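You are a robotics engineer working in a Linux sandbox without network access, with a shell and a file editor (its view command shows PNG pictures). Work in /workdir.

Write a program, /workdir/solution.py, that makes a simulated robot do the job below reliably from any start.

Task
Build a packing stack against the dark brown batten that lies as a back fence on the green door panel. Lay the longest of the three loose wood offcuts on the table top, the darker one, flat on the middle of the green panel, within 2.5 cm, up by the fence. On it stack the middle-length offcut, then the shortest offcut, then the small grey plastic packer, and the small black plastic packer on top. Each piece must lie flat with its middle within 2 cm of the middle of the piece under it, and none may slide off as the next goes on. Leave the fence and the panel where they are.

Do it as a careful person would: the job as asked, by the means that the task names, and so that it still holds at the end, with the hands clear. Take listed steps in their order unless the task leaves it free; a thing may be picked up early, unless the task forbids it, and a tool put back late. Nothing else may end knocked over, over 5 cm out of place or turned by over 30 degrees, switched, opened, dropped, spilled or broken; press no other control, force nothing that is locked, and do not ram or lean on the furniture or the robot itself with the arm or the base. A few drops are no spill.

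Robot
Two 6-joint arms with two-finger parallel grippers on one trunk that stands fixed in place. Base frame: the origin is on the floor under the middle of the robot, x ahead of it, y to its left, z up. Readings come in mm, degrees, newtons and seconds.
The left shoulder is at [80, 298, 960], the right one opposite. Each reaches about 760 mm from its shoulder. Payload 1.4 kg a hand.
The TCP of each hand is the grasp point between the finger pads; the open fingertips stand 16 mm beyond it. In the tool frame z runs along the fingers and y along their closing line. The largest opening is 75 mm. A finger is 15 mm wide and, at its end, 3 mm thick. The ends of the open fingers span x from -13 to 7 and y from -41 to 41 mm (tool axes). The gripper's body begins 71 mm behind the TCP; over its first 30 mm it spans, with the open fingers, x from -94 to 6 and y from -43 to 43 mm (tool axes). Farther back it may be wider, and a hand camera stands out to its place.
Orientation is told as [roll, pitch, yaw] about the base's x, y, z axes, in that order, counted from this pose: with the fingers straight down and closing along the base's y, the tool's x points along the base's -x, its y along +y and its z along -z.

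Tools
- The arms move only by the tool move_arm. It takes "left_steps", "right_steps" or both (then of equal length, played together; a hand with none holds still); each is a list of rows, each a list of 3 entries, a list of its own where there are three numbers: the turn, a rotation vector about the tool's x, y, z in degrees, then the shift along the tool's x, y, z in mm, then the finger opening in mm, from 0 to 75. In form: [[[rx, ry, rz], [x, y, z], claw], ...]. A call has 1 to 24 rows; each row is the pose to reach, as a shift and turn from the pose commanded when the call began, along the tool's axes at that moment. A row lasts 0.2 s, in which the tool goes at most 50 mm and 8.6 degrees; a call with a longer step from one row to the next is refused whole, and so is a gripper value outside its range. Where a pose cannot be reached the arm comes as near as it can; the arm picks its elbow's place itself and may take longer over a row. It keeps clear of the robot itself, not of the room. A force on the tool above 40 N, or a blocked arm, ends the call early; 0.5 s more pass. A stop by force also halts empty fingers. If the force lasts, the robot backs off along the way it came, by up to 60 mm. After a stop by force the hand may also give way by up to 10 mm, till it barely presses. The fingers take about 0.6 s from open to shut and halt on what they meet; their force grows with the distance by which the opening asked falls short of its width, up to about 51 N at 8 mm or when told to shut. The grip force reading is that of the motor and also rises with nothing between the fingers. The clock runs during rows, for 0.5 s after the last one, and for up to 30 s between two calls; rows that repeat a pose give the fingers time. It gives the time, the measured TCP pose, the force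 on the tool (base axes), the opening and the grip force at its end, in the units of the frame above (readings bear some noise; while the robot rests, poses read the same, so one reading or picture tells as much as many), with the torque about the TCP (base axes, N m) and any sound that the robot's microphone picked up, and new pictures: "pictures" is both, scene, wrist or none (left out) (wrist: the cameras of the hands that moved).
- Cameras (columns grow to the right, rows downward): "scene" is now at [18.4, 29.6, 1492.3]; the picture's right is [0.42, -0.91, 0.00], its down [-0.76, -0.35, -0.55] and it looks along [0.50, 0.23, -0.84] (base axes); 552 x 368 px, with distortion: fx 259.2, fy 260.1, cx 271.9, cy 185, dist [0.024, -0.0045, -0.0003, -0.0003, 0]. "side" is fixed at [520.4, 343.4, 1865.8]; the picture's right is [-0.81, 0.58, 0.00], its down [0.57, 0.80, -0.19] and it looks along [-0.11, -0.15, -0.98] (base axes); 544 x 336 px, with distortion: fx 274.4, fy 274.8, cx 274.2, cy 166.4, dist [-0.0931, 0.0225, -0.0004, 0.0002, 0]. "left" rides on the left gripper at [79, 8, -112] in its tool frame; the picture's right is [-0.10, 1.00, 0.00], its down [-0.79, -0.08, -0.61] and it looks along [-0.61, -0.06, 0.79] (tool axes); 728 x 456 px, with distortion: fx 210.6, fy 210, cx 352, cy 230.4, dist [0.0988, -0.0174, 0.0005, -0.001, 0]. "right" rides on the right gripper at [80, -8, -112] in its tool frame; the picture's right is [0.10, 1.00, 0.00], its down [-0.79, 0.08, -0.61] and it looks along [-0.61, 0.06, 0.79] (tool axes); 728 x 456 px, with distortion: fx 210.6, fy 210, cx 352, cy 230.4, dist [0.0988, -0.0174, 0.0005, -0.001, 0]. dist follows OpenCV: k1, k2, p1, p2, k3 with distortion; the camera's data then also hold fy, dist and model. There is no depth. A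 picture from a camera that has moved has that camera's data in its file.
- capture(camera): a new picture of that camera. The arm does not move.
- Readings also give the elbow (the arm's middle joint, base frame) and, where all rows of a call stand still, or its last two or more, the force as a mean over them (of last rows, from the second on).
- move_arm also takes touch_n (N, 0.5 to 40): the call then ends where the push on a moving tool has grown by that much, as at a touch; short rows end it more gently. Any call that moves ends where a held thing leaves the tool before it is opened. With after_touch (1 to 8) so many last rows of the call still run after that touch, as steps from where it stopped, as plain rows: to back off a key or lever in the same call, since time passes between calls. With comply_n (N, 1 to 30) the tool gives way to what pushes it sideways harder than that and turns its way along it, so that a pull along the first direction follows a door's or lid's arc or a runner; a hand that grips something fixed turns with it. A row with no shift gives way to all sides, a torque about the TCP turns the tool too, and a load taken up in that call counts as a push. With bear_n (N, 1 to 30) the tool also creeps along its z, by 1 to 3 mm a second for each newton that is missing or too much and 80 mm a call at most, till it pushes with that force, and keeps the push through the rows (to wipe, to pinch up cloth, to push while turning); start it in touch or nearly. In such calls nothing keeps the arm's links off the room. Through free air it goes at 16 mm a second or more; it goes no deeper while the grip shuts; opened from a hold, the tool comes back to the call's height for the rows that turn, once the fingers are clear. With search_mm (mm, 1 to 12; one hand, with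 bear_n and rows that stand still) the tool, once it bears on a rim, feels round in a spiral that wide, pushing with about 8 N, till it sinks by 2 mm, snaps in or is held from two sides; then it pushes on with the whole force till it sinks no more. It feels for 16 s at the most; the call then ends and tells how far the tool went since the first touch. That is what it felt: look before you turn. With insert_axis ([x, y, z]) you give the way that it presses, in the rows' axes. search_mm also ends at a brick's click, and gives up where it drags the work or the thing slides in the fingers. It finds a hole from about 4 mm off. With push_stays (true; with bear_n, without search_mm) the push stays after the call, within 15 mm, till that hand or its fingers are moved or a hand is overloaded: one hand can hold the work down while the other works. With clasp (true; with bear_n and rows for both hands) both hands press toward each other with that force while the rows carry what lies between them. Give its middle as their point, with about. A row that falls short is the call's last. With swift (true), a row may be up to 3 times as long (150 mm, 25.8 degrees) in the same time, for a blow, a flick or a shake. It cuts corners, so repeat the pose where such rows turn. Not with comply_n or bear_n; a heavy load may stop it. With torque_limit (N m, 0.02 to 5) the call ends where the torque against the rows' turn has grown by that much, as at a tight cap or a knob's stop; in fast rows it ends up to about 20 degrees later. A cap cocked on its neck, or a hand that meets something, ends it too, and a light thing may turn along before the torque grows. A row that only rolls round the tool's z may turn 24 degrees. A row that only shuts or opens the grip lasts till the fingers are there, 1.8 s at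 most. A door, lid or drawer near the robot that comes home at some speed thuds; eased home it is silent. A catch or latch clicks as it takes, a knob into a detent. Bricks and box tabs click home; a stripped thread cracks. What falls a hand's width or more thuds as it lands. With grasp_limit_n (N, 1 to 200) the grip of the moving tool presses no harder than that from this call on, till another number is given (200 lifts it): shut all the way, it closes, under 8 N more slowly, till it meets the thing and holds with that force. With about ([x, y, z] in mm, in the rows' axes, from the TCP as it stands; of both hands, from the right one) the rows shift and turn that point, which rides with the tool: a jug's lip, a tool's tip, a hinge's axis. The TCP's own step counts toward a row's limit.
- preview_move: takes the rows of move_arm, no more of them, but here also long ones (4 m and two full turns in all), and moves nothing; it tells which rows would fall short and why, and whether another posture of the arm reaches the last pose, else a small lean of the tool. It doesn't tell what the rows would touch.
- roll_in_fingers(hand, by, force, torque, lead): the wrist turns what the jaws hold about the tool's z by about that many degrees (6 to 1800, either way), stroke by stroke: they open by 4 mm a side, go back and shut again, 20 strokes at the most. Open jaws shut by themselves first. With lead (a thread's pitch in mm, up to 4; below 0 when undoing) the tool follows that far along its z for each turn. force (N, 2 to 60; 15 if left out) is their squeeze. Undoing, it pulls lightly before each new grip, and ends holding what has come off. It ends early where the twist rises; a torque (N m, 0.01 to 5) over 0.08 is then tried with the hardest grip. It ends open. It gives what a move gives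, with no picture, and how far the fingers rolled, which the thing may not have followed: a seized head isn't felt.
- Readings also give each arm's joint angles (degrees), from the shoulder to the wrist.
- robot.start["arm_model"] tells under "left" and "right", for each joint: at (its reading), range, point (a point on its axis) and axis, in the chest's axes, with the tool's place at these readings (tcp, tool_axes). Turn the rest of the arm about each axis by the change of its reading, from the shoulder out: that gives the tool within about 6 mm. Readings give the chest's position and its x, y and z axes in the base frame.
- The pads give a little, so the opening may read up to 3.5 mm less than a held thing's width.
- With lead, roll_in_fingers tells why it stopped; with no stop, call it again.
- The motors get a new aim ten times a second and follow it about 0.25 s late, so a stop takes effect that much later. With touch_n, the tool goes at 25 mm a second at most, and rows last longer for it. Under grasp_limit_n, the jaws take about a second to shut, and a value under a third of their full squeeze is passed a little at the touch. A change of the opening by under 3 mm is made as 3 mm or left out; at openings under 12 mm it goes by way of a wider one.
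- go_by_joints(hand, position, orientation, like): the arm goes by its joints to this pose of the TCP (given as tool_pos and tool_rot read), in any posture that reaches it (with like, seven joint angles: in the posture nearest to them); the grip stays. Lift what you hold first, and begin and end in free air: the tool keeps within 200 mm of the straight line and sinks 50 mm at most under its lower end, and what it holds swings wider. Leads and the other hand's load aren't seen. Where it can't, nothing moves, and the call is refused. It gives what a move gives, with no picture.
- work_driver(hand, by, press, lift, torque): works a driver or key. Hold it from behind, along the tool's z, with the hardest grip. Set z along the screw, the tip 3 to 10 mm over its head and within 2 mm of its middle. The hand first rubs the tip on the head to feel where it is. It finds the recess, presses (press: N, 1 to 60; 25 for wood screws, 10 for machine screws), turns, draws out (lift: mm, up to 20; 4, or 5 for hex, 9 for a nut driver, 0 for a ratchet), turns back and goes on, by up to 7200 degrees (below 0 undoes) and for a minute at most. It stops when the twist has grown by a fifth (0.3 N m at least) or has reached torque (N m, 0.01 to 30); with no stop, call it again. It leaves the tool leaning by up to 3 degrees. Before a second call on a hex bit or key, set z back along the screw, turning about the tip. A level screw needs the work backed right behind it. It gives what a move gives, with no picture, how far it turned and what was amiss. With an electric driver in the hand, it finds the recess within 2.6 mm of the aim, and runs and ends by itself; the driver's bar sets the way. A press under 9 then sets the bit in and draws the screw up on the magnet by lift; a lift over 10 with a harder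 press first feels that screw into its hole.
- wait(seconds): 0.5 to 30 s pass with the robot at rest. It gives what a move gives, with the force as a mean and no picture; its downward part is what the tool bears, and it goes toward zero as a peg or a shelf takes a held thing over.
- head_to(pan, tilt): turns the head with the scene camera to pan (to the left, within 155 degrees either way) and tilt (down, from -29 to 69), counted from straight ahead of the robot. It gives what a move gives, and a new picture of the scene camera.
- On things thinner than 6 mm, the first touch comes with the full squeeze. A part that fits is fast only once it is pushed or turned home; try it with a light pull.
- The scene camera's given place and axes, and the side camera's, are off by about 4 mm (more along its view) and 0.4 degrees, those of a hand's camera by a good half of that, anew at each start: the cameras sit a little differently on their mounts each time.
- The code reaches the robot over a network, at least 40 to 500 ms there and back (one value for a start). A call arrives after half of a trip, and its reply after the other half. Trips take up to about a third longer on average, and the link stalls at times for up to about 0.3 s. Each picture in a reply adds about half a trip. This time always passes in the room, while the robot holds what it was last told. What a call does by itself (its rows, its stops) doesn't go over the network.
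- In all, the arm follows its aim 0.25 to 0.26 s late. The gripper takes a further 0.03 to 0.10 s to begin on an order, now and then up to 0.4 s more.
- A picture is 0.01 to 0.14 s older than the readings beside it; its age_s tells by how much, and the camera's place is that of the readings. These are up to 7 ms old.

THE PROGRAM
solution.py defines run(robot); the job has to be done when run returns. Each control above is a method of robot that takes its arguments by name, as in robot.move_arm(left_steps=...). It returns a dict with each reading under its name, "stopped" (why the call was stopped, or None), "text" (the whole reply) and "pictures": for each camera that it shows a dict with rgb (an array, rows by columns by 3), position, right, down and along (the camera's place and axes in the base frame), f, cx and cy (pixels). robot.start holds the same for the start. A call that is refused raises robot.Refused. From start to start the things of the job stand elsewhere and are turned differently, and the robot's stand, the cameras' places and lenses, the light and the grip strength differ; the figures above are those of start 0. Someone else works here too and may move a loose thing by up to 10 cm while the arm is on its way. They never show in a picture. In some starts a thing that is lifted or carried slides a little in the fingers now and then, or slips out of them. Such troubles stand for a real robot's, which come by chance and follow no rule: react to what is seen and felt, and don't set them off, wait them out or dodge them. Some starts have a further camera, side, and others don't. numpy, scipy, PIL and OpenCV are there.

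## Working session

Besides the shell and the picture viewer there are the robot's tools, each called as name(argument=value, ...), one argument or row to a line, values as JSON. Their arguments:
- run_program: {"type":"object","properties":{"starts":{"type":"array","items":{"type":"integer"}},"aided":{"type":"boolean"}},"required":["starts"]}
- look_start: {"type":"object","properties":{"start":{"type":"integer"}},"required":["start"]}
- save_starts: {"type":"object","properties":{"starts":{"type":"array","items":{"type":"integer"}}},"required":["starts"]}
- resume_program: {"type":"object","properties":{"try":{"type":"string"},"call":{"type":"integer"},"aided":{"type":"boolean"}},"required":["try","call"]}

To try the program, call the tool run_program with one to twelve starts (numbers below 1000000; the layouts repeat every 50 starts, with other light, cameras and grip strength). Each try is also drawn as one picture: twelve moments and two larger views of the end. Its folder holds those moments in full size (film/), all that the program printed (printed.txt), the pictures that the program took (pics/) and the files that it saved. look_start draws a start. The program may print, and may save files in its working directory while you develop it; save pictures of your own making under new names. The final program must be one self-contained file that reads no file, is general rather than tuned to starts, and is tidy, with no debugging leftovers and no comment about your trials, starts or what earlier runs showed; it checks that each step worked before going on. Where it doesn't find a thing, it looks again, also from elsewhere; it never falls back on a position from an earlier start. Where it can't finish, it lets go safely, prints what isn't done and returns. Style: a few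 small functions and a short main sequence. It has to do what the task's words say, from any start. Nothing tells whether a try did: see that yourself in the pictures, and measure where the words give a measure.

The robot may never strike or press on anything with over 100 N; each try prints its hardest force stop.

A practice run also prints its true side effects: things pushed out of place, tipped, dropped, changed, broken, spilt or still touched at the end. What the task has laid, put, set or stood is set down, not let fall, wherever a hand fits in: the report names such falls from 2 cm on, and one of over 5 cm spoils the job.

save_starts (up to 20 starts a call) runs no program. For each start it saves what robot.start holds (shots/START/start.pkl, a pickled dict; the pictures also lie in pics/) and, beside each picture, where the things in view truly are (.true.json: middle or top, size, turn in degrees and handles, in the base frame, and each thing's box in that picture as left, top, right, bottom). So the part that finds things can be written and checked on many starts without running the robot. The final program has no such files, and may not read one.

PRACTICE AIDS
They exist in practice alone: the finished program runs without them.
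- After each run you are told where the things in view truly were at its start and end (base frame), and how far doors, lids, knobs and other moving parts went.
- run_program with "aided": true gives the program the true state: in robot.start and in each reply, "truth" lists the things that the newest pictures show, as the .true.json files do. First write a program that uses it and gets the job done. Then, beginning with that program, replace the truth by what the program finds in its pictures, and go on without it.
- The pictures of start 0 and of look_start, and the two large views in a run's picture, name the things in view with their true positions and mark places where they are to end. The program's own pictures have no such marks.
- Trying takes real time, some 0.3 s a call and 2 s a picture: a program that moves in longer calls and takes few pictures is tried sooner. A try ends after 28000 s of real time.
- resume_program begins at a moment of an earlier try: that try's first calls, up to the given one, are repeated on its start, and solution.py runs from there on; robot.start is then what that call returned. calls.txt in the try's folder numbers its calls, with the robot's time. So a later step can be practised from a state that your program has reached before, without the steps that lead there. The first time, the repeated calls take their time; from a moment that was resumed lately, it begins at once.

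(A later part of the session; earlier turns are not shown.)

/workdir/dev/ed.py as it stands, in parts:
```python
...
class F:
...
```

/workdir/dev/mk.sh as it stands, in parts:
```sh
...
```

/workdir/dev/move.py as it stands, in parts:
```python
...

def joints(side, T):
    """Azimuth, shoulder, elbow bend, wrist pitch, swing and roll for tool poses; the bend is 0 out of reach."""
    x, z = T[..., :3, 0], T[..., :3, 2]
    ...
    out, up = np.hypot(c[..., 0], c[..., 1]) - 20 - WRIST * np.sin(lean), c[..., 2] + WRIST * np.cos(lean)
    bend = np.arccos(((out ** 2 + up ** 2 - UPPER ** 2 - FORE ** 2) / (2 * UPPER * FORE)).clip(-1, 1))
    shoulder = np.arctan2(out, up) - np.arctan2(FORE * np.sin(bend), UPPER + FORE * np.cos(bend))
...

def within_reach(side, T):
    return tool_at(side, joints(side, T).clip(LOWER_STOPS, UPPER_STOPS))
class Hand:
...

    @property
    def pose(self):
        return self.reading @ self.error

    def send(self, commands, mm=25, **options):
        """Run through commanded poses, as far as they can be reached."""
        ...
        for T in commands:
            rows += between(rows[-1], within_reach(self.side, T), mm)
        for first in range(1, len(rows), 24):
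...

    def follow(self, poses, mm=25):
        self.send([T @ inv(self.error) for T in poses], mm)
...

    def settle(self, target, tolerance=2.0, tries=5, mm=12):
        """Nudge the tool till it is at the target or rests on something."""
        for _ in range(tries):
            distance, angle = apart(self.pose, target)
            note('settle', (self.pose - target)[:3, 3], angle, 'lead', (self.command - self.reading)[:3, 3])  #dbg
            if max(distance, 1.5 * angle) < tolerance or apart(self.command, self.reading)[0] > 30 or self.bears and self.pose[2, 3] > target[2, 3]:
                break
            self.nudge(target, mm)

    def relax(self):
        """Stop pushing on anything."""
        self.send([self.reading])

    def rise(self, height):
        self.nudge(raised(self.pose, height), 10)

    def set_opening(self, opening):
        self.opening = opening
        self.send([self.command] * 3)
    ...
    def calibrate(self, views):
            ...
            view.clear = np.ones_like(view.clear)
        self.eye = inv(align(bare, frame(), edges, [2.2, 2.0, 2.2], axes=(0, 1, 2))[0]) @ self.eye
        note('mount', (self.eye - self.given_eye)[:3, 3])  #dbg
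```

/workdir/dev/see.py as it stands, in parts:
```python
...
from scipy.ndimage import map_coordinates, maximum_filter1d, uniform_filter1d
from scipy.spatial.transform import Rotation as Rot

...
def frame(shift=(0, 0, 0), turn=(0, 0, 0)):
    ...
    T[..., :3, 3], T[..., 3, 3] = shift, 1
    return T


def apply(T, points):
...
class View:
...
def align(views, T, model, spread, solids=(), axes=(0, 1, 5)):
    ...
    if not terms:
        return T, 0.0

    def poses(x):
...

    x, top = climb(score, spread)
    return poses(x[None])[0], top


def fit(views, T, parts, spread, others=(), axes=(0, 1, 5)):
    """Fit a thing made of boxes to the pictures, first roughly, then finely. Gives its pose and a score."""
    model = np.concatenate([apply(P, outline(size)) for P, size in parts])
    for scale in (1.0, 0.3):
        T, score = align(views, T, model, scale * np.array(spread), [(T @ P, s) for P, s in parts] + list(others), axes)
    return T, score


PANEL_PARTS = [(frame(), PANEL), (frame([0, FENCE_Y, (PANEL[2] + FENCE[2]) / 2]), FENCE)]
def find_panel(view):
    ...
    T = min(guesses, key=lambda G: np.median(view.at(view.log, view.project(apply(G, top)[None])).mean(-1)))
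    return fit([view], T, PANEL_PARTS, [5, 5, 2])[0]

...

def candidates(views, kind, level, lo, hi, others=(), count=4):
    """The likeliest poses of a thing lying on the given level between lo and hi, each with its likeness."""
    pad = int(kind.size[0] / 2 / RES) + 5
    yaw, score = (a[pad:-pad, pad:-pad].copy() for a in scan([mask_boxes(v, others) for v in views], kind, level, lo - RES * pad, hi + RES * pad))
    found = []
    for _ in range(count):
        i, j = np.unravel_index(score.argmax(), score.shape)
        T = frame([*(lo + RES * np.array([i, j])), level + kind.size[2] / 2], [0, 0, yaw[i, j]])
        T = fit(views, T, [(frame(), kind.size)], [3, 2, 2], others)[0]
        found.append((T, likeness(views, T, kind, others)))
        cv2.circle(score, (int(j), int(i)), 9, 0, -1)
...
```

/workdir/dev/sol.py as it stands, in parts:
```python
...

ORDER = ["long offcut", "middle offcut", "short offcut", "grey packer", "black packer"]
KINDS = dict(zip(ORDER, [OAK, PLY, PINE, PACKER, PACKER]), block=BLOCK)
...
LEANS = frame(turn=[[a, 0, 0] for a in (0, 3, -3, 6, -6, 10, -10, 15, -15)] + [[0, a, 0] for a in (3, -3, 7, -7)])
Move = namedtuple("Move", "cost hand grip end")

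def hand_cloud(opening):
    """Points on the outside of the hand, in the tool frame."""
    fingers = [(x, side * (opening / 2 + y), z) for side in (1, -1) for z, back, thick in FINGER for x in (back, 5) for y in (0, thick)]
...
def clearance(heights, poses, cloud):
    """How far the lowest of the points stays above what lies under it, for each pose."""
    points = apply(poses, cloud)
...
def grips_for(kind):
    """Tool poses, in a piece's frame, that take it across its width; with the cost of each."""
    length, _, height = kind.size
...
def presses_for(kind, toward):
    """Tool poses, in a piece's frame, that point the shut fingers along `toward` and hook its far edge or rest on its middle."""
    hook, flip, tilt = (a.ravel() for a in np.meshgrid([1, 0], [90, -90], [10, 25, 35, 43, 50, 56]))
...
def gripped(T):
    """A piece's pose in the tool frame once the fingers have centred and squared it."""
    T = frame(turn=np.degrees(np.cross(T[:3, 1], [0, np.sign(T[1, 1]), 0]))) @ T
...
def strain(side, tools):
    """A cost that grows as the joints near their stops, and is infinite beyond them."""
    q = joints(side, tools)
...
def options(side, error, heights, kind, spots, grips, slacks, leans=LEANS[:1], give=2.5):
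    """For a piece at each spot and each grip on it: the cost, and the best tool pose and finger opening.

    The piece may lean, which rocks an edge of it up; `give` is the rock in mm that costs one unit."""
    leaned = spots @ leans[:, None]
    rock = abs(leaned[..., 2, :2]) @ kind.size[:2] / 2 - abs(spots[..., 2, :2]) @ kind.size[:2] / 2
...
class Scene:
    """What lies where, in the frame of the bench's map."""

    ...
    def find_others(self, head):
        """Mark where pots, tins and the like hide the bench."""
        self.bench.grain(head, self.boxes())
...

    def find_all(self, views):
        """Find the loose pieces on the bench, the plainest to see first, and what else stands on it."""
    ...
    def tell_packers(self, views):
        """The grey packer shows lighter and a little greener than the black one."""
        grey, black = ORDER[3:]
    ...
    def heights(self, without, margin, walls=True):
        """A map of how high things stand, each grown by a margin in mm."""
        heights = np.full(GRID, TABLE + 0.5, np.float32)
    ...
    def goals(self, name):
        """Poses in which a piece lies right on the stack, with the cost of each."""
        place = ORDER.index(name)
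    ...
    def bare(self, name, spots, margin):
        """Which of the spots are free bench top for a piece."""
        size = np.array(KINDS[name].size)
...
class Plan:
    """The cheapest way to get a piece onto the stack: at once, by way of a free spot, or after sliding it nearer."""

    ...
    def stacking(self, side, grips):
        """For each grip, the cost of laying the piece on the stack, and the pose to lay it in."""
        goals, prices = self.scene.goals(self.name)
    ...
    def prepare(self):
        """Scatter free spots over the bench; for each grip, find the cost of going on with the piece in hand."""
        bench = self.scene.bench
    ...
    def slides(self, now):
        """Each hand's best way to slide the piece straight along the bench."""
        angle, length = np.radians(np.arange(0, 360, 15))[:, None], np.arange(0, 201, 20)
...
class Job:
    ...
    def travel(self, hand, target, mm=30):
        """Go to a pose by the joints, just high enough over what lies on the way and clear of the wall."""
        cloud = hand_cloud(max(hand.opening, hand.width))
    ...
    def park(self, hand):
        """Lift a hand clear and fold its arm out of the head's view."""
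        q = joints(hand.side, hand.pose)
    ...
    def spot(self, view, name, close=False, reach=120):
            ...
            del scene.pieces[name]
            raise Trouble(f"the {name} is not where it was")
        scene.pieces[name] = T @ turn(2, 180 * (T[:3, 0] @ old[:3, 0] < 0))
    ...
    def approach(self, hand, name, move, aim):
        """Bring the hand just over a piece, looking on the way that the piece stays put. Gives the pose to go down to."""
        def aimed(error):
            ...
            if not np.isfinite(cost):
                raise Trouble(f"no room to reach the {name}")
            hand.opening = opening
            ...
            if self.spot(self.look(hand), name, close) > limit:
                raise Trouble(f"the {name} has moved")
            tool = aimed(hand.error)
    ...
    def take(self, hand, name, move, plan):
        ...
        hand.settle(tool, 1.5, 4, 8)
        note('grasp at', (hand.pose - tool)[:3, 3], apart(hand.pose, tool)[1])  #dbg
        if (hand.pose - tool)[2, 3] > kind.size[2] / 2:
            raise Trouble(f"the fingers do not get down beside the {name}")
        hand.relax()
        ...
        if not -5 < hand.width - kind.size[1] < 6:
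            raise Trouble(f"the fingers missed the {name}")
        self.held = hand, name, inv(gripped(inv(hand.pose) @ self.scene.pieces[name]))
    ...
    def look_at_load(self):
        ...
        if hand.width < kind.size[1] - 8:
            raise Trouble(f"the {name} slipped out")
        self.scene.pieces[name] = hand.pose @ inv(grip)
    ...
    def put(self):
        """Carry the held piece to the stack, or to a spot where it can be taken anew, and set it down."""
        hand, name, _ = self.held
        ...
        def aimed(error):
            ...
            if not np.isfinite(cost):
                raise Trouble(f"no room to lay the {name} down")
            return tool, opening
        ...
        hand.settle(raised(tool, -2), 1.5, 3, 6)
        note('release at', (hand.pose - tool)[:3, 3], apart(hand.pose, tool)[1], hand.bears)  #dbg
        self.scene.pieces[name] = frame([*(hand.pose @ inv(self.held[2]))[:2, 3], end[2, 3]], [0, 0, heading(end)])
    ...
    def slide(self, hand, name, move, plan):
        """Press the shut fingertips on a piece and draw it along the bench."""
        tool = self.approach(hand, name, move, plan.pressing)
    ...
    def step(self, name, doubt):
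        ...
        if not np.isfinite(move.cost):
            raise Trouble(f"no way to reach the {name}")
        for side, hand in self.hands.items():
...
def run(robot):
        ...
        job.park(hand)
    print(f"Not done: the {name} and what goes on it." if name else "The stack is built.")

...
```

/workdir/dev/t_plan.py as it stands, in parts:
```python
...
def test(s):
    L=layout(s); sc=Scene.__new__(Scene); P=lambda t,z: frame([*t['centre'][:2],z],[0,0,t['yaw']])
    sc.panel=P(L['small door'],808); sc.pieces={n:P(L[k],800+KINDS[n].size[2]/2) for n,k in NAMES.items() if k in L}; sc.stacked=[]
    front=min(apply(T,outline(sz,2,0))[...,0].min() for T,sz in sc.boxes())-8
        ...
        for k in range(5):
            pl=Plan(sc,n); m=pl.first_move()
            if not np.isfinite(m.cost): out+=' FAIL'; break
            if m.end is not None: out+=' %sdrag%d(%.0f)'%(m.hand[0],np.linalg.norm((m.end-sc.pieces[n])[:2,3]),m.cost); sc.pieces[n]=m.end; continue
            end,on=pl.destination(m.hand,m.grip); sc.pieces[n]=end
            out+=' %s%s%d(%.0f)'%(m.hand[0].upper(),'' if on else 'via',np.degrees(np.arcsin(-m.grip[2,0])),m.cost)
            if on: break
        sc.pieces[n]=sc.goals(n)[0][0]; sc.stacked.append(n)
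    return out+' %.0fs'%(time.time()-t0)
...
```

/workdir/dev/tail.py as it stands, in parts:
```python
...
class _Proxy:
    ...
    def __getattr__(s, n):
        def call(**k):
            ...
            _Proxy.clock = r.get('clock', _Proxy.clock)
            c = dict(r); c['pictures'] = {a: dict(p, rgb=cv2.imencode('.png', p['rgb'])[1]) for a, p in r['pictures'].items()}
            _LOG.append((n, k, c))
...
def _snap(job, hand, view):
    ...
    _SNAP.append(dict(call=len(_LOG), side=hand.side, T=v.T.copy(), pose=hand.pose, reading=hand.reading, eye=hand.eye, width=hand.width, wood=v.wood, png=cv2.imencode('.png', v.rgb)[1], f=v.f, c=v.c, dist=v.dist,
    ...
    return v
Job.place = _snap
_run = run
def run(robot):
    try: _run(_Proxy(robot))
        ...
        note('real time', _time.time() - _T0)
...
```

View /workdir/v/a.png

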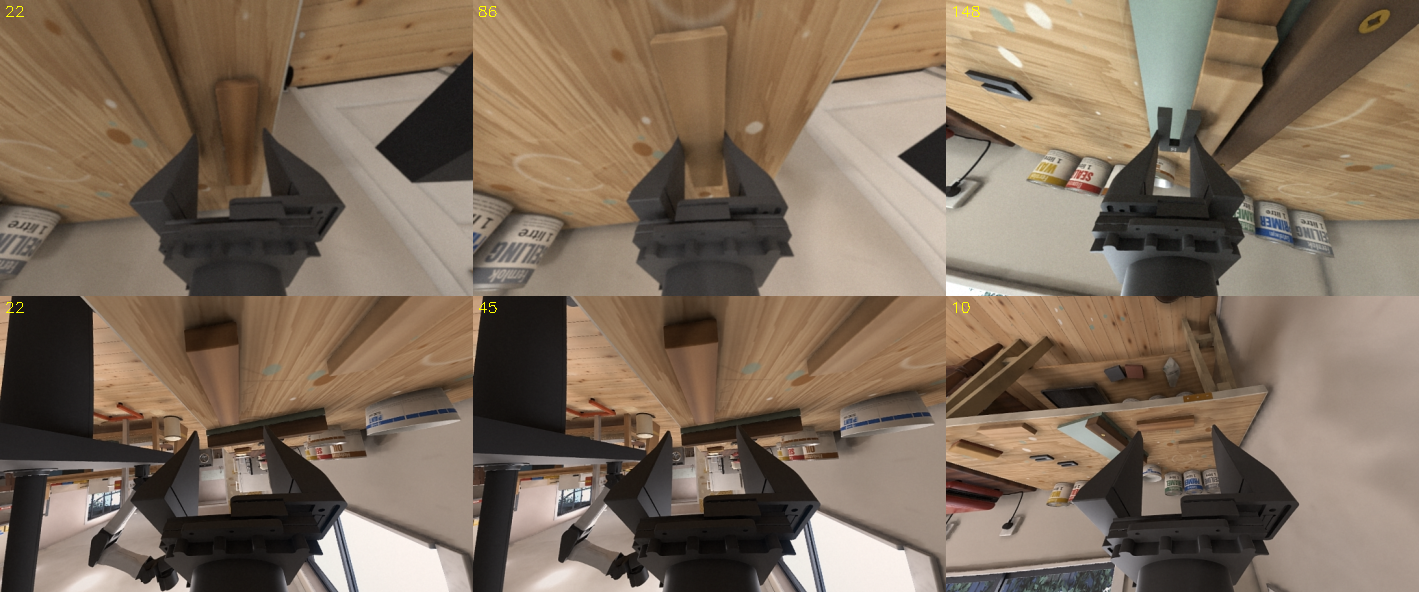

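```bash
cd /workdir/dev; export OMP_NUM_THREADS=1 OPENBLAS_NUM_THREADS=1; python3 - <<'E'
from ed import F
with F('move.py') as s:
    s.sub('''def joints(side, T):
    """Azimuth, shoulder, elbow bend, wrist pitch, swing and roll for tool poses; the bend is 0 out of reach."""''','''def joints(side, T, least_bend=0):
    """Azimuth, shoulder, elbow bend, wrist pitch, swing and roll for tool poses; the bend is the least out of reach."""''')
    s.sub('''/ (2 * UPPER * FORE)).clip(-1, 1))''','''/ (2 * UPPER * FORE)).clip(-1, np.cos(np.radians(least_bend))))''')
    s.block("def within_reach","    def send",'''def within_stops(side, T):
    return tool_at(side, joints(side, T, LOWER_STOPS[2]).clip(LOWER_STOPS, UPPER_STOPS))


def within_reach(side, T):
    """Tool poses, leaned outward about their TCP where the arm falls short of them otherwise."""
    for _ in range(30):
        q = joints(side, T)
        short = (q[..., 2] < LOWER_STOPS[2] + 6) | (q[..., 3] > UPPER_STOPS[3] - 2)
        if not short.any():
            break
        pivot = frame(T[..., :3, 3]) @ turn(2, q[..., 0])
        T = pivot @ turn(1, -1.0 * short) @ inv(pivot) @ T
    return within_stops(side, T)


class Hand:
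    """One arm. It trails its command, and its readings are off by a bend of the wrist and a shift, which pictures measure."""

    def __init__(self, robot, side):
        self.robot, self.side, self.opening = robot, side, 75
        self.bend, self.shift = np.zeros((2, 3))
        self.read(robot.start)
        self.command = self.reading
        self.given_eye = self.eye = inv(self.reading) @ View(robot.start["pictures"][side]).T

    def read(self, reply):
        self.reading = frame(reply[self.side + "_tool_pos"], Rot.from_euler("xyz", reply[self.side + "_tool_rot"], degrees=True).as_rotvec(degrees=True)) @ turn(1, 180)
        self.width = reply[self.side + "_gripper_width"]

    def from_wrist(self, T):
        return turn(2, joints(self.side, T)[..., 5]) @ frame([OFFSET, 0, HAND])

    def corrected(self, T, sign):
        """The true pose for a reading (sign 1), or the reading to expect at a true pose (sign -1)."""
        tool = self.from_wrist(T)
        return frame(sign * self.shift) @ T @ inv(tool) @ frame(turn=sign * self.bend) @ tool

    @property
    def pose(self):
        return self.corrected(self.reading, 1)

    @pose.setter
    def pose(self, true):
        tool = self.from_wrist(self.reading)
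        self.bend = Rot.from_matrix((tool @ inv(self.reading) @ true @ inv(tool))[:3, :3]).as_rotvec(degrees=True)
        self.shift = self.shift + (true - self.pose)[:3, 3]

''')
    s.sub("between(rows[-1], within_reach(self.side, T), mm)","between(rows[-1], within_stops(self.side, T), mm)")
    s.block("    def follow","    @property\n    def reach",'''    def nudge(self, goal, mm):
        """Go straight to a reading nearby. Each joint is led by what it trails now, or by its friction if it has to turn back."""
        now, goal = joints(self.side, np.array([self.reading, goal]))
        lead, way = joints(self.side, self.command) - now, goal - now
        lead += (FRICTION - np.sign(way) * lead).clip(0) * (way / 0.4).clip(-1, 1)
        self.send(tool_at(self.side, [now + lead, goal + lead]), mm)

''')
    s.block("    def settle","    def set_opening",'''    def settle(self, target, tolerance=2.0, tries=5, mm=12):
        """Nudge the tool till it is at the target or rests on something."""
        for _ in range(tries):
            goal = within_reach(self.side, target @ inv(self.pose) @ self.reading)
            distance, angle = apart(self.reading, goal)
            note('settle', (self.pose - target)[:3, 3], angle, 'lead', (self.command - self.reading)[:3, 3])  #dbg
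            if max(distance, 1.5 * angle) < tolerance or apart(self.command, self.reading)[0] > 35 or self.bears and self.pose[2, 3] > target[2, 3]:
                break
            self.nudge(goal, mm)

    def relax(self):
        """Stop pushing on anything."""
        self.send([self.reading])

    def rise(self, height):
        self.nudge(within_reach(self.side, raised(self.reading, height)), 10)

''')
with F('see.py') as s:
    s.sub('''def candidates(views, kind, level, lo, hi, others=(), count=4):
    """The likeliest poses of a thing lying on the given level between lo and hi, each with its likeness."""''','''def fit_piece(views, T, kind, others, spread=(3, 2, 2), axes=(0, 1, 5)):
    T = fit(views, T, [(frame(), kind.size)], spread, others, axes)
    return T, likeness(views, T, kind, others)


def candidates(views, kind, level, lo, hi, others, count=3):
    """The likeliest rough poses of a thing lying on the given level between lo and hi."""''')
    s.block("    found = []\n    for _ in range(count):",None,'''    for _ in range(count):
        i, j = np.unravel_index(score.argmax(), score.shape)
        yield frame([*(lo + RES * np.array([i, j])), level + kind.size[2] / 2], [0, 0, yaw[i, j]])
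        cv2.circle(score, (int(j), int(i)), 9, 0, -1)
''')
    s.sub('''first roughly, then finely. Gives its pose and a score."""''','''first roughly, then finely."""''')
    s.sub("        T, score = align(views","        T = align(views")
    s.sub("axes)\n    return T, score\n","axes)\n    return T\n")
    s.sub("        return T, 0.0\n","        return T\n")
    s.sub("    x, top = climb(score, spread)\n    return poses(x[None])[0], top\n","    return poses(climb(score, spread)[0][None])[0]\n")
    s.sub("PANEL_PARTS, [5, 5, 2])[0]","PANEL_PARTS, [5, 5, 2])")
    s.sub("from scipy.spatial","from scipy.optimize import linprog\nfrom scipy.spatial")
with F('move.py') as s:
    s.sub("axes=(0, 1, 2))[0])","axes=(0, 1, 2)))")
E
cat > job.py <<'E'


ORDER = ["long offcut", "middle offcut", "short offcut", "grey packer", "black packer"]
KINDS = dict(zip(ORDER, [OAK, PLY, PINE, PACKER, PACKER]), block=BLOCK)
PAD = frame([2, 0, -9])
FINGER = [(15, -7, 4), (4, -14, 7), (-8, -22, 9), (-20, -30, 13), (-32, -38, 19), (-56, -48, 29)]
BODY = np.concatenate([(outline(size, count) + middle).reshape(-1, 3) for size, count, middle in [
    ((116, 100, 40), 4, (-44, 0, -86)), ((50, 56, 50), 2, (80, 0, -118)), ((110, 110, 130), 3, (-44, 0, -200))]])
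GRID_LO, GRID = np.array([-200.0, -1000]), (800, 1000)
LEANS = frame(turn=[[a, 0, 0] for a in (0, 3, -3, 6, -6, 10, -10, 15, -15)] + [[0, a, 0] for a in (3, -3, 7, -7)])
Move = namedtuple("Move", "cost hand grip end")


def hand_cloud(opening):
    """Points on the outside of the hand, in the tool frame."""
    fingers = [(x, side * (opening / 2 + y), z) for side in (1, -1) for z, back, thick in FINGER for x in (back, 5) for y in (0, thick)]
    return np.concatenate([fingers, BODY])


def sole(kind):
    return np.array([[x, y, -0.5] for x in np.linspace(-0.5, 0.5, 21) for y in (-0.5, 0, 0.5)]) * kind.size


def height_under(heights, points):
    i, j = np.moveaxis(((points[..., :2] - GRID_LO) / RES + 0.5).astype(int).clip(0, np.array(GRID) - 1), -1, 0)
    return heights[i, j]


def clearance(heights, poses, cloud, sag=0):
    """How far the lowest of the points stays above what lies under it, for each pose."""
    points = apply(poses, cloud)
    return (points[..., 2] - sag - height_under(heights, points)).min(-1)


def grips_for(kind):
    """Tool poses, in a piece's frame, that take it across its width; with the cost of each."""
    length, _, height = kind.size
    along, flip, tilt = (a.ravel() for a in np.meshgrid([0, -0.22, 0.22], [0, 180], [-30, -20, -10, 0, 10, 20, 30, 37, 43]))
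    place = frame(np.outer(along, [length, 0, 0]) + [0, 0, 7 + (2 if kind is PACKER else 4) - height / 2])
    return place @ turn(2, flip) @ turn(1, 180 - tilt) @ PAD, 5 * abs(along) + (tilt / 28) ** 2


def presses_for(kind, toward):
    """Tool poses, in a piece's frame, that point the shut fingers along `toward` and hook its far edge or rest on its middle."""
    hook, flip, tilt = (a.ravel() for a in np.meshgrid([1, 0], [90, -90], [10, 25, 35, 43, 50, 56]))
    side = round(toward / 90)
    tip = np.outer(hook, [kind.size[side % 2] / 2 + 8, 0, 2 - kind.size[2]]) + [0, 0, kind.size[2] / 2]
    place = turn(2, np.where(hook, 90 * side, toward)) @ frame(tip)
    return place @ turn(1, 180 - tilt) @ turn(2, flip) @ frame([1, 0, -15]), (tilt / 45) ** 2 + 3 * (1 - hook)


def gripped(T):
    """A piece's pose in the tool frame once the fingers have centred and squared it."""
    T = frame(turn=np.degrees(np.cross(T[:3, 1], [0, np.sign(T[1, 1]), 0]))) @ T
    T[1, 3] = 0
    return T


def strain(hand, tools):
    """A cost that grows as the joints near their stops, and is infinite beyond them."""
    q = joints(hand.side, hand.corrected(tools, -1))
    room = np.minimum(q - LOWER_STOPS, UPPER_STOPS - q) / [10, 10, 26, 10, 10, 14]
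    return np.where(room.min(-1) > 0, 6 * ((1 - room).clip(0) ** 2).sum(-1), np.inf)


def options(hand, heights, kind, spots, grips, slacks, leans=LEANS[:1], give=2.5, sag=0):
    """For a piece at each spot and each grip on it: the cost, and the best tool pose and finger opening.

    The piece may lean, which rocks an edge of it up; `give` is the rock in mm that costs one unit.
    `sag` is the slope by which the hand sinks behind its fingertips when it presses."""
    leaned = spots @ leans[:, None]
    rock = abs(leans[:, None, 2, :2]) @ kind.size[:2] / 2
    tools = raised(leaned, rock)[:, :, None] @ grips
    costs = (rock[..., None] / give) ** 2 + strain(hand, tools)
    openings, todo = np.zeros(costs.shape), np.isfinite(costs)
    for opening, price in slacks:
        free, cloud = todo.copy(), hand_cloud(opening)
        free[todo] = clearance(heights, tools[todo], cloud, sag * (15 - cloud[:, 2])) > -3
        costs[free] += price
        openings[free], todo[free] = opening, False
    costs[todo] = np.inf
    best = (costs.argmin(0), *np.indices(costs.shape[1:]))
    return costs[best], tools[best], openings[best]


class Scene:
    """What lies where, in the frame of the bench's map."""

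    def __init__(self, head):
        self.panel = find_panel(head)
        self.bench = Bench(head, self.panel)
        self.pieces, self.seen_in = {}, {}
        self.learn(head)

    def learn(self, view):
        if view.placed:
            self.bench.learn(view, self.boxes())

    def boxes(self, without=None):
        return [(self.panel @ P, size) for P, size in PANEL_PARTS] + [(T, KINDS[n].size) for n, T in self.pieces.items() if n != without]

    def find_others(self, head):
        """Mark where pots, tins and the like hide the bench."""
        self.bench.grain(head, self.boxes())
        self.others = cv2.morphologyEx(np.uint8(head.other), cv2.MORPH_OPEN, np.ones((20, 20)))

    def find_all(self, views):
        """Check the known pieces against fresh views, and search for the others, the plainest to see first."""
        for name in sorted(self.pieces, key=lambda n: -self.pieces[n][2, 3]):
            if self.topmost(name) == name:
                self.pieces[name], score = fit_piece(views, self.pieces[name], KINDS[name], self.boxes(name))
                note('check', name, self.pieces[name][:3, 3], score)  #dbg
                if score < 0.75:
                    del self.pieces[name]
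        for name in ["grey packer", "black packer", "short offcut", "block", "long offcut", "middle offcut"]:
            if name not in self.pieces:
                T, score = max(self.search(views, name), key=lambda found: found[1])
                note('find_all', name, T[:3, 3], heading(T), np.degrees(np.arccos(T[2, 2].clip(0, 1))), score)  #dbg
                if score > 0.75:
                    self.pieces[name] = T
        self.seen_in = {name: views for name in self.pieces}
        self.tell_packers(views)
        self.find_others(views[0])

    def search(self, views, name):
        """Likely poses of a piece, with their likeness: on the bench, and once it has been handled, on other things too."""
        kind, others = KINDS[name], self.boxes()
        for T in candidates(views, kind, TABLE, self.bench.lo, self.bench.hi - [110, 0], others):
            yield fit_piece(views, T, kind, others)
        if name in ORDER and name in self.seen_in:
            top = max(T[2, 3] + size[2] / 2 for T, size in others[:1] + others[2:])
            for level in {TABLE + 8, TABLE + PANEL[2], top}:
                higher = [(T, size) for T, size in others if T[2, 3] > level]
                for T in candidates(views, kind, level, self.panel[:2, 3] - 220, self.panel[:2, 3] + 220, higher):
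                    for spread in ((5, 5, 3), (2, 2, 1)):
                        T = self.at_rest(name, fit_piece(views, self.at_rest(name, T), kind, others, spread)[0])
                    yield fit_piece(views, T, kind, others)

    def at_rest(self, name, T):
        """The pose in which a piece at this place and heading rests on what lies under it."""
        kind, flat = KINDS[name], frame([*T[:2, 3], 0], [0, 0, heading(T)])
        points = 0.97 * sole(kind)
        ground = height_under(self.heights(name, 0), apply(flat, points))
        z, dx, dy = linprog([1, 0, 0], -np.c_[np.ones(len(points)), points[:, :2]], -ground, bounds=[(0, None), (-1, 1), (-1, 1)]).x
        return flat @ frame([0, 0, z], np.degrees(np.arctan([dy, -dx, 0]))) @ frame([0, 0, kind.size[2] / 2])

    def tell_packers(self, views):
        """The grey packer shows lighter and a little greener than the black one."""
        grey, black = ORDER[3:]
        if grey not in self.pieces or black not in self.pieces or self.lies_right(grey):
            return
        legs = np.array([apply(self.pieces[n], [[x, y, 5] for x in range(-28, 29, 4) for y in (-12, 12)]) for n in (grey, black)])
        shades = [np.median(view.at(view.log, view.project(legs)), axis=1) @ [-4.67, 10.33, -4.67]
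                  for view in views if view.shows(legs, self.boxes()).mean(1).min() > 0.8]
        note('shades', [round(float(a - b), 2) for a, b in shades])  #dbg
        if sum(a - b for a, b in shades) < 0:
            self.pieces[grey], self.pieces[black] = self.pieces[black], self.pieces[grey]

    def spot(self, view, name, least=0.55, reach=120):
        """Bring a piece's pose up to date from a view; gives how far it is from where it was."""
        kind, old, others = KINDS[name], self.pieces[name], self.boxes(name)
        views = self.seen_in[name][-5:] + [view]
        T = fit_piece(views, old, kind, others, (3, 2, 1.5) if len(views) > 1 else (5, 3, 2))[0]
        found = [(T, fit_piece([view], T, kind, others, (1, 1, 0.5))[1] + 0.1, views)]
        if old[2, 3] < TABLE + kind.size[2] / 2 + 2:
            for T in candidates([view], kind, TABLE, old[:2, 3] - reach, old[:2, 3] + reach, others):
                T, score = fit_piece([view], T, kind, others)
                if np.linalg.norm((T - found[0][0])[:2, 3]) > 15 or abs(T[:3, 0] @ old[:3, 1]) > 0.15:
                    found.append((T, score * (1 - self.bench.shows_bare(view, (T, kind.size), self.boxes() if len(views) > 1 else others)), [view]))
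        T, score, self.seen_in[name] = max(found, key=lambda f: f[1])
        note('spot', name, (T - old)[:3, 3], heading(T), [round(float(f[1]), 2) for f in found])  #dbg
        if score < least:
            del self.pieces[name]
            raise Trouble(f"the {name} is not where it was")
        self.pieces[name] = T @ turn(2, 180 * (T[:3, 0] @ old[:3, 0] < 0))
        self.learn(view)
        return np.linalg.norm((T - old)[:3, 3])

    def heights(self, without, margin, walls=True):
        """A map of how high things stand, each grown by a margin in mm."""
        heights = np.full(GRID, TABLE, np.float32)
        i, j = np.rint((self.bench.lo - GRID_LO) / RES).astype(int)
        k, m = np.add(self.others.shape, [i, j])
        heights[i:k, j:m] = TABLE + 70.0 * self.others
        heights[k - 65:] = TABLE + 135
        if walls:
            heights[:, m:] = TABLE + 900
        for top, corners in sorted(((c[:, 2].max(), c) for c in (apply(T, outline(size, 2, 0)).reshape(-1, 3) for T, size in self.boxes(without))),
                                   key=lambda box: box[0]):
            cv2.fillConvexPoly(heights, cv2.convexHull(np.rint((corners[:, 1::-1] - GRID_LO[::-1]) / RES).astype(np.int32)), float(top))
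        return cv2.dilate(heights, cv2.getStructuringElement(cv2.MORPH_ELLIPSE, (int(margin / RES) * 2 + 1,) * 2))

    def bare(self, name, spots, margin):
        """Which of the spots are free bench top for a piece."""
        inside = apply(spots, sole(KINDS[name]))[..., :2].min(-2) > self.bench.lo - 10
        return (clearance(self.heights(name, margin), spots, sole(KINDS[name])) > -1) & inside.all(-1)

    def goals(self, name):
        """Poses in which a piece lies right on the stack, with the cost of each."""
        place = ORDER.index(name)
        under = self.pieces[ORDER[place - 1]] if place else self.panel @ frame([0, 4, 0])
        level = TABLE + PANEL[2] + sum(KINDS[n].size[2] for n in ORDER[:place])
        shift, flip = (a.ravel() for a in np.meshgrid([0, -7, 7], [0, 180]))
        middle = frame([*under[:2, 3], level + KINDS[name].size[2] / 2], [0, 0, heading(under)])
        return middle @ frame(np.outer(shift, [1, 0, 0])) @ turn(2, flip), abs(shift) / 2.5

    def lies_right(self, name):
        """Whether a piece and all before it lie flat and square on the middle of what is under them."""
        place = ORDER.index(name)
        if name not in self.pieces or place and not self.lies_right(ORDER[place - 1]):
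            return False
        off = inv(self.goals(name)[0][0]) @ self.pieces[name]
        return np.hypot(off[0, 3], 1.5 * off[1, 3]) < 14 and abs(off[2, 3]) < 3 and abs(off[0, 0]) > 0.98 and off[2, 2] > 0.998

    def next_piece(self):
        return next((name for name in ORDER if not self.lies_right(name)), None)

    def topmost(self, name):
        """The highest of the pieces that are piled on this one, or else this one."""
        for other in set(ORDER) & set(self.pieces) - {name}:
            points = apply(inv(self.pieces[name]) @ self.pieces[other], sole(KINDS[other]))
            if self.pieces[other][2, 3] > self.pieces[name][2, 3] + 5 and (abs(points[:, :2]) < np.divide(KINDS[name].size[:2], 2)).all(1).any():
                return self.topmost(other)
        return name


class Plan:
    """The cheapest way to get a piece onto the stack: at once, by way of a free spot, or after sliding it nearer."""

    def __init__(self, scene, hands, name, due, doubt=0):
        self.scene, self.hands, self.name, self.kind, self.due, self.doubt = scene, hands, name, KINDS[name], due, doubt
        self.heights, self.roomy = scene.heights(name, 2), scene.heights(name, 8)
        width = self.kind.size[1]
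        self.wide, self.narrow = [(width + 28, 0), (width + 17, 0.8), (width + 9, 3)], [(width + 16, 0), (width + 9, 0.2), (width + 4, 1)]
        self.grips, self.prices = grips_for(self.kind)

    def taking(self, hand, spots, grips, leans=LEANS[:1]):
        return options(hand, self.heights, self.kind, spots, grips, self.wide, leans, self.kind.size[2] / 10)

    def putting(self, hand, spots, grips, leans=LEANS[:1]):
        return options(hand, self.heights, self.kind, spots, grips, self.narrow, leans)

    def pressing(self, hand, spots, grips, leans=None):
        return options(hand, self.roomy, self.kind, spots, grips, [(0, 0)], sag=0.1)

    def stacking(self, hand, grips):
        """For each grip, the cost of laying the piece on the stack, and the pose to lay it in."""
        if not self.due:
            return np.full(len(grips), np.inf), [None]
        goals, prices = self.scene.goals(self.name)
        costs = self.putting(hand, goals, grips, LEANS)[0] + prices[:, None]
        return costs.min(0), goals[costs.argmin(0)]

    def prepare(self):
        """Scatter free spots over the bench; for each grip, find the cost of going on with the piece in hand."""
        bench, z = self.scene.bench, TABLE + self.kind.size[2] / 2
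        places = RNG.uniform([*bench.lo + 30, z], [bench.lo[0] + 450, bench.hi[1], z], (3000, 3))
        spots = frame(places) @ turn(2, RNG.uniform(0, 360, len(places)))
        self.spots = spots[self.scene.bare(self.name, spots, 24)][:500]
        direct = {hand: self.stacking(hand, self.grips)[0] + self.prices for hand in self.hands}
        there = {hand: self.taking(hand, self.spots, self.grips)[0] for hand in self.hands}
        self.rest = 7 + np.min([(there[hand] + (direct[hand] if self.due else 0)).min(1) for hand in self.hands], axis=0)
        self.rest += np.linalg.norm((self.spots - self.scene.pieces[self.name])[:, :2, 3], axis=1) / 200
        self.onward = {hand: np.minimum(direct[hand], (there[hand] + self.rest[:, None]).min(0, initial=np.inf) + self.prices) for hand in self.hands}

    def first_move(self):
        self.prepare()
        now, moves = self.scene.pieces[self.name], []
        for hand in self.hands:
            costs = self.taking(hand, now[None], self.grips, LEANS[:7])[0][0] + self.onward[hand] + RNG.uniform(0, self.doubt, len(self.grips))
            moves.append(Move(costs.min(), hand, self.grips[costs.argmin()], None))
        if min(move.cost for move in moves) > 6 and now[2, 3] < TABLE + self.kind.size[2] / 2 + 2:
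            moves += self.slides(now)
        note('moves', self.name, [(round(float(m.cost), 1), m.hand.side, m.end is not None) for m in moves])  #dbg
        return min(moves, key=lambda move: move.cost)

    def slides(self, now):
        """Each hand's best way to slide the piece straight along the bench."""
        angle, length = np.radians(np.arange(0, 360, 15))[:, None], np.arange(0, 201, 20)
        ends = frame(np.stack([np.cos(angle) * length, np.sin(angle) * length, 0 * angle * length], -1)) @ now
        ends, free = ends.reshape(-1, 4, 4), np.ones(ends.shape[:2], bool)
        free[:, 1:] = self.scene.bare(self.name, ends, 6).reshape(free.shape)[:, 1:]
        rest = np.min([(self.taking(hand, ends, self.grips, LEANS[:3])[0] + self.onward[hand]).min(1) for hand in self.hands], axis=0)
        for hand in self.hands:
            out = apply(inv(now), SHOULDER[hand.side])
            presses, prices = presses_for(self.kind, np.degrees(np.arctan2(-out[1], -out[0])))
            costs = self.pressing(hand, ends, presses)[0].reshape(free.shape + (-1,)) + prices + RNG.uniform(0, self.doubt, len(prices))
            costs = np.maximum.accumulate(np.where(free[..., None], costs, np.inf), axis=1) + 4 + length[:, None] / 100
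            nearer = 40 + np.linalg.norm(ends[:, :2, 3] - SHOULDER[hand.side][:2], axis=1) / 10
            costs[:, 0] = np.inf
            costs = costs.reshape(len(ends), -1) + (np.minimum(rest, nearer) + ~self.scene.bare(self.name, ends, 16))[:, None]
            end, press = np.unravel_index(costs.argmin(), costs.shape)
            yield Move(costs.min(), hand, presses[press], ends[end])

    def destination(self, hand, grip):
        """Where a piece held in this grip goes next: onto the stack, or to a free spot."""
        cost, goal = self.stacking(hand, grip[None])
        if cost[0] > 7:
            self.prepare()
            costs = self.putting(hand, self.spots, grip[None], LEANS[:5])[0][:, 0] + np.minimum(self.rest, 60)
            if costs.min() <= cost[0]:
                return self.spots[costs.argmin()]
        return goal[0]


class Job:
    def __init__(self, robot):
        self.robot = robot
        self.hands = [Hand(robot, side) for side in SHOULDER]
        self.scene = self.holder = self.load = self.grip = None
        self.surveys, self.close_views = 0, []

    def look(self, hand):
        return self.place(hand, hand.picture())

    def place(self, hand, view):
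        """Place a hand's picture by the bench's grain, which tells where the hand truly is."""
        boxes = self.scene.boxes()
        for reach, spread in ((24, [6, 6, 5, 2.5, 2.5, 2.5]), (6, [2, 2, 2, .8, .8, .8]), (3, [1, 1, 1, .4, .4, .4])):
            match = self.scene.bench.register(view, boxes, hand.pose[:3, 3], reach, spread)
        note('look', hand.side, match, hand.pose[:3, 3], (view.T @ inv(hand.eye) - hand.pose)[:3, 3], (view.T @ inv(hand.eye) - hand.reading)[:3, 3], apart(view.T @ inv(hand.eye), hand.reading)[1])  #dbg
        if match > 0.15:
            hand.pose = view.T @ inv(hand.eye)
        view.T, view.placed = hand.pose @ hand.eye, match > 0.25
        return view

    def travel(self, hand, target, mm=30):
        """Go to a pose by the joints, just high enough over what lies on the way and clear of the wall."""
        cloud = hand_cloud(max(hand.opening, hand.width))
        if self.holder is hand:
            cloud = np.concatenate([cloud, apply(inv(self.grip), sole(KINDS[self.load]))])
        start, target = hand.pose, within_reach(hand.side, target)
        ends = joints(hand.side, np.array([start, target]))
        path = tool_at(hand.side, np.linspace(*ends, int(abs(ends[1] - ends[0]).max() / 2) + 3))
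        path[:, 2, 3] = np.linspace(start[2, 3], target[2, 3], len(path))
        path = within_reach(hand.side, path)
        if self.scene:
            def smooth(need):
                return uniform_filter1d(maximum_filter1d(need.clip(0), 7), 5)
            path[:, 1, 3] -= smooth(apply(path, cloud)[..., 1].max(1) + 20 - self.scene.bench.hi[1])
            path[:, 2, 3] += smooth(34 - clearance(self.scene.heights(self.load, 24, walls=False), path, cloud))
        hand.send(within_reach(hand.side, hand.corrected(np.array([*path[::2], path[-1], target]), -1)), mm)

    def park(self, hand):
        """Lift a hand clear and fold its arm out of the head's view."""
        if joints(hand.side, hand.reading)[1] > -25:
            hand.rise(50)
            self.travel(hand, tool_at(hand.side, [5 * np.sign(SHOULDER[hand.side][1]), -35, 82, 45, 0, 0]), 40)

    def survey(self):
        """Look over the whole bench with the head and both hands, each time from other places, and find everything on it."""
        inward = (0, 110, -50)[self.surveys % 3]
        self.surveys += 1
        for hand in self.hands:
            self.park(hand)
        head = View(self.robot.head_to(pan=inward / 10, tilt=58)["pictures"]["scene"])
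        first = self.scene is None
        scene = self.scene = self.scene or Scene(head)
        scene.find_others(head)
        views = [head if first else self.place_head(head)]
        for hand in self.hands:
            hand.opening, shots = 75, []
            for x, z in ((300, 1070), (470, 1050)):
                self.travel(hand, frame([x, np.sign(SHOULDER[hand.side][1]) * (264 - inward), z], [0, 160, 0]), 40)
                shots.append((hand.picture(), hand.reading))
            if hand.eye is hand.given_eye:
                hand.calibrate([view for view, _ in shots])
            for view, hand.reading in shots:
                view.T = hand.pose @ hand.eye
                views.append(self.place(hand, view))
                if first:
                    scene.learn(view)
            self.park(hand)
        views, self.close_views = views + self.close_views, []
        scene.panel = fit(views, scene.panel, PANEL_PARTS, [3, 3, 1], scene.boxes()[2:])
        scene.find_all(views)
        if first:
            scene.bench.total = scene.bench.weight = 0
            for view in views:
                scene.learn(view)
        note('panel', scene.panel[:3, 3], heading(scene.panel), 'bench', scene.bench.lo, scene.bench.hi)  #dbg

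    def place_head(self, view):
        for reach in (8, 3):
            self.scene.bench.register(view, self.scene.boxes(), view.T[:3, 3], reach, [2, 2, 2, .3, .3, .3])
        return view

    def approach(self, name, move, aim):
        """Bring the hand just over a piece, looking on the way that the piece stays put. Gives the pose to go down to."""
        hand, (_, width, thickness) = move.hand, KINDS[name].size

        def aimed():
            cost, tool, opening = (a[0, 0] for a in aim(hand, self.scene.pieces[name][None], move.grip[None], LEANS[:7]))
            note('aim', cost, tool[:3, 3], opening)  #dbg
            if not np.isfinite(cost):
                raise Trouble(f"no room to reach the {name}")
            hand.opening = opening
            return tool

        self.travel(hand, raised(aimed(), thickness + 50))
        for height, limit in ((22, 30), (7, 10)):
            if self.scene.spot(self.look(hand), name) > limit:
                raise Trouble(f"the {name} has moved")
            tool = aimed()
            hand.settle(raised(tool, thickness + height), 2.5 if hand.opening > width + 12 else 1.5)
        return tool

    def take(self, name, move, plan):
        """Grip a piece, with the fingertips just off what it lies on, and lift it."""
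        hand, kind, tool = move.hand, KINDS[name], self.approach(name, move, plan.taking)
        hand.settle(raised(tool, 3), 3, 2, 8)
        T = self.scene.pieces[name]
        if self.scene.spot(self.look(hand), name, 0.4) > 10:
            raise Trouble(f"the {name} has moved")
        hand.settle(tool, 1.5, 4, 8)
        note('grasp at', (hand.pose - tool)[:3, 3], apart(hand.pose, tool)[1])  #dbg
        if (hand.pose - tool)[2, 3] > kind.size[2] / 2:
            raise Trouble(f"the fingers do not get down beside the {name}")
        hand.relax()
        hand.set_opening(0)
        note('width', hand.width)  #dbg
        if not -5 < hand.width - kind.size[1] < 6:
            del self.scene.pieces[name]
            raise Trouble(f"the fingers missed the {name}")
        self.holder, self.load, self.grip = hand, name, inv(gripped(inv(hand.pose) @ T))
        hand.rise(30)

    def look_at_load(self):
        """Look with the hand that holds a piece, and note whether the piece has sunk or tipped in the fingers."""
        hand, name, kind = self.holder, self.load, KINDS[self.load]
        if hand.width < kind.size[1] - 8:
            raise Trouble(f"the {name} slipped out")
        self.scene.pieces[name] = hand.pose @ inv(self.grip)
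        view = self.look(hand)
        T = hand.pose @ inv(self.grip)
        (_, stayed), (F, slid) = (fit_piece([view], T, kind, (), spread, (2, 4)) for spread in ((0.4, 0.3), (3, 3)))
        note('load', (inv(T) @ F)[2, 3], Rot.from_matrix((inv(T) @ F)[:3, :3]).as_rotvec(degrees=True)[1], stayed, slid)  #dbg
        self.scene.pieces[name] = F if slid > max(stayed + 0.25, 0.7) else T
        self.grip = inv(self.scene.pieces[name]) @ hand.pose
        self.scene.learn(view)

    def put(self, plan):
        """Carry the held piece to the stack, or to a spot where it can be taken anew, and set it down."""
        hand, name = self.holder, self.load
        self.look_at_load()
        end = plan.destination(hand, self.grip)
        note('destination', end[:3, 3], heading(end))  #dbg

        def aimed():
            cost, tool, opening = (a[0, 0] for a in plan.putting(hand, end[None], self.grip[None], LEANS))
            note('aim', cost, tool[:3, 3], opening)  #dbg
            if not np.isfinite(cost):
                raise Trouble(f"no room to lay the {name} down")
            return tool, opening

        def off():
            return np.linalg.norm((hand.pose - tool)[:2, 3])

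        above = max(30 - clearance(self.scene.heights(name, 24), end, sole(KINDS[name])), 38)
        self.travel(hand, raised(aimed()[0], min(above, 65)), 22)
        for heights in ((min(above, 65) - 12, 18), (6,)):
            self.look_at_load()
            tool, opening = aimed()
            for height in heights:
                hand.settle(raised(tool, height), 1.8 if height < 20 else 4)
                if off() > 7:
                    raise Trouble(f"the {name} does not get over its place")
        hand.settle(raised(tool, -2), 1.5, 3, 6)
        note('release at', (hand.pose - tool)[:3, 3], apart(hand.pose, tool)[1], hand.bears)  #dbg
        if (hand.pose - tool)[2, 3] > 15:
            raise Trouble(f"the {name} does not get down to its place")
        self.scene.pieces[name] = frame([*(hand.pose @ inv(self.grip))[:2, 3], end[2, 3]], [0, 0, heading(end)])
        self.scene.seen_in[name] = []
        self.release(opening)
        self.scene.spot(self.look(hand), name, 0.8)
        note('LAID', name, self.scene.pieces[name][:3, 3], self.scene.lies_right(name))  #dbg

    def release(self, opening):
        hand, self.holder, self.load = self.holder, None, None
        hand.relax()
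        hand.set_opening(opening)
        hand.rise(65)

    def slide(self, name, move, plan):
        """Press the shut fingertips on a piece and draw it along the bench."""
        hand, tool = move.hand, self.approach(name, move, plan.pressing)
        start = self.scene.pieces[name]
        way = (move.end - start)[:3, 3]
        hand.send([raised(hand.command, start[2, 3] - hand.pose[2, 3] + 14 - hand.reach ** 2 / 12000)], 8)
        note('pressed', (hand.pose - tool)[:3, 3], 'way', way, 'lead', (hand.command - hand.reading)[:3, 3])  #dbg
        for _ in range(2):
            hand.send([frame((way - (hand.pose - tool)[:3, 3]) * [1, 1, 0]) @ hand.command], 10)
        note('pulled', (hand.pose - tool)[:3, 3], apart(hand.pose, tool)[1])  #dbg
        self.scene.pieces[name], self.scene.seen_in[name] = frame([*(hand.pose - tool)[:2, 3], 0]) @ start, []
        hand.relax()
        hand.rise(80)
        self.scene.spot(self.look(hand), name, 0.7, max(120, np.linalg.norm(way) + 20))

    def step(self, due, doubt):
        """Do the next thing toward getting the piece that is due onto the stack."""
        if self.holder:
            return self.put(Plan(self.scene, self.hands, self.load, self.load == due and doubt < 5))
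        if due not in self.scene.pieces:
            self.survey()
            if due not in self.scene.pieces:
                raise Trouble(f"the {due} is nowhere in sight")
            return None
        name = self.scene.topmost(due)
        plan = Plan(self.scene, self.hands, name, name == due, doubt)
        move = plan.first_move()
        if not np.isfinite(move.cost):
            raise Trouble(f"no way to reach the {name}")
        for hand in self.hands:
            if hand is not move.hand:
                self.park(hand)
        return (self.take if move.end is None else self.slide)(name, move, plan)

    def recover(self):
        """After trouble: keep hold of what is still held, back away, and look at the place."""
        if self.holder and self.holder.width < KINDS[self.load].size[1] - 8:
            del self.scene.pieces[self.load]
            self.holder = self.load = None
        for hand in self.hands:
            if hand.pose[2, 3] < TABLE + 170:
                hand.relax()
                if hand is not self.holder and hand.width > hand.opening + 5:
                    hand.set_opening(min(hand.width + 8, 75))
                hand.rise(np.clip(TABLE + 120 - hand.pose[2, 3], 30, 90))
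                if not self.holder:
                    self.close_views = [self.look(hand)]


def run(robot):
    job = Job(robot)
    job.survey()
    troubles = Counter()
    for _ in range(60):
        due = job.scene.next_piece()
        if due is None or troubles[due] > 6:
            break
        try:
            job.step(due, troubles[due])
        except Trouble as trouble:
            print(trouble)
            note('TROUBLE', trouble)  #dbg
            troubles[due] += 1
            job.recover()
    for hand in job.hands:
        job.park(hand)
    print(f"Not done: the {due} and what goes on it." if due else "The stack is built.")
E
python3 - <<'E'
from ed import F
with F('tail.py') as s:
    s.sub("held=job.held and job.held[1:]","held=job.holder and (job.load, job.grip)")
    s.sub("_run = run\n",'''_first = Plan.first_move
_SCENES = []
def _keep(plan):
    sc = copy.copy(plan.scene); sc.pieces = dict(sc.pieces); sc.seen_in = {}; sc.bench = copy.copy(sc.bench)
    sc.bench.total = sc.bench.weight = None; sc.bench.map = np.float16(sc.bench.map)
    _SCENES.append(dict(call=len(_LOG), name=plan.name, scene=dict(vars(sc), bench=vars(sc.bench)), hands=[(h.side, h.bend, h.shift) for h in plan.hands]))
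    return _first(plan)
Plan.first_move = _keep
_run = run
''')
    s.sub("_pk.dump(_SNAP, open('snap.pkl', 'wb'));","_pk.dump(_SNAP, open('snap.pkl', 'wb')); _pk.dump(_SCENES, open('scenes.pkl', 'wb'));")
with F('t_plan.py') as s:
    s.sub("; sc.stacked=[]","\n    hands=[]\n    for side in SHOULDER: h=Hand.__new__(Hand); h.side=side; h.bend,h.shift=np.zeros((2,3)); hands.append(h)")
    s.sub("Plan(sc,n); m=pl.first_move()","Plan(sc,hands,n,True); m=sol._first(pl)")
    s.t=s.t.replace("m.hand[0]","m.hand.side[0]").replace("end,on=pl.destination(m.hand,m.grip); sc.pieces[n]=end","sc.pieces[n]=pl.destination(m.hand,m.grip); on=sc.lies_right(n)").replace("; sc.stacked.append(n)","").replace("-8\n","-20\n")
E
sh mk.sh; python3 t_plan.py
```

```text
 0 | L-10(2) | L-19(3) | L36(4) | rdrag100(8) L29(3) | rdrag160(13) L29(4) 3s
 1 | R20(1) | L29(2) | R0(0) | R-10(1) | R0(3) 1s
 2 | L9(2) | L9(1) | R0(0) | R0(0) | rdrag119(6) R0(0) 2s
 3 | L9(1) | L9(0) | R29(1) | R29(1) | R29(1) 1s
 4 | L20(1) | L0(1) | R9(0) | R9(0) | rdrag159(7) R9(0) 2s
 5 | L-10(1) | L-10(2) | R0(0) | R0(0) | rdrag100(5) R0(0) 2s
 6 | L36(5) | L29(5) | L36(3) | rdrag60(8) R43(3) | rdrag180(10) R43(3) 2s
 7 | L0(3) | L-19(1) | R0(0) | R0(0) | rdrag79(5) R0(0) 2s
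 8 | L20(1) | L9(0) | R0(0) | R0(0) | rdrag179(7) R0(0) 2s
 9 | L0(1) | L0(0) | R20(1) | R20(1) | R20(1) 1s
10 | L-10(4) | L0(0) | R9(0) | R9(0) | R9(0) 1s
11 | L0(1) | L9(0) | R9(0) | R9(0) | rdrag119(7) R9(0) 2s
12 | L9(1) | L9(0) | R9(0) | R9(0) | R9(0) 2s
13 | L0(1) | L0(0) | L0(0) | R20(1) | R20(6) 2s
14 | L9(1) | L20(1) | R0(0) | R0(0) | rdrag59(5) R0(0) 3s
15 | L0(1) | L0(0) | R9(0) | R9(0) | R9(0) 2s
16 | L20(1) | ldrag80(5) L9(0) | R29(2) | R29(6) | rdrag119(8) R36(2) 2s
17 | L0(2) | L0(0) | R20(1) | R20(4) | rdrag60(5) R20(1) 2s
18 | L20(2) | L20(1) | R0(0) | R0(0) | rdrag179(7) R0(0) 2s
19 | ldrag100(10) R36(4) | ldrag159(14) L43(7) | R36(4) | rdrag160(10) R43(3) | rdrag199(17) R43(6) 4s
20 | L20(2) | L20(1) | R0(0) | rdrag140(6) R0(0) | rdrag180(105) rdrag60(5) R0(0) 3s
21 | L0(0) | L9(0) | R29(1) | R29(2) | rdrag60(7) R36(2) 2s
22 | L29(3) | ldrag60(7) L36(2) | R20(1) | R20(1) | rdrag200(10) R20(1) 2s
23 | R20(1) | L29(1) | R0(0) | R0(0) | R0(0) 1s
24 | L0(1) | L0(0) | L0(0) | R9(0) | rdrag100(6) R20(1) 2s
25 | L0(1) | L-10(2) | L0(1) | L20(1) | R43(6) 1s
26 | L29(2) | ldrag100(8) L36(2) | R9(0) | rdrag20(100) R20(11) | R9(0) 3s
27 | L0(1) | L0(0) | R0(0) | R0(0) | R9(4) 2s
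28 | L9(1) | L9(0) | R0(0) | R9(0) | R9(0) 2s
29 | L0(1) | ldrag119(6) L9(0) | R20(1) | R29(2) | rdrag160(7) R20(1) 3s
30 | L20(2) | L20(1) | L20(1) | R43(3) | R43(4) 1s
31 | L9(1) | L0(1) | R0(0) | R0(0) | R0(1) 2s
32 | L20(1) | L20(1) | R9(1) | R20(1) | rdrag80(6) R20(1) 2s
33 | L9(1) | L0(2) | L29(2) | R43(3) | rdrag180(7) L20(1) 2s
34 | L20(1) | L0(1) | R-10(0) | R-10(0) | R-10(2) 1s
```

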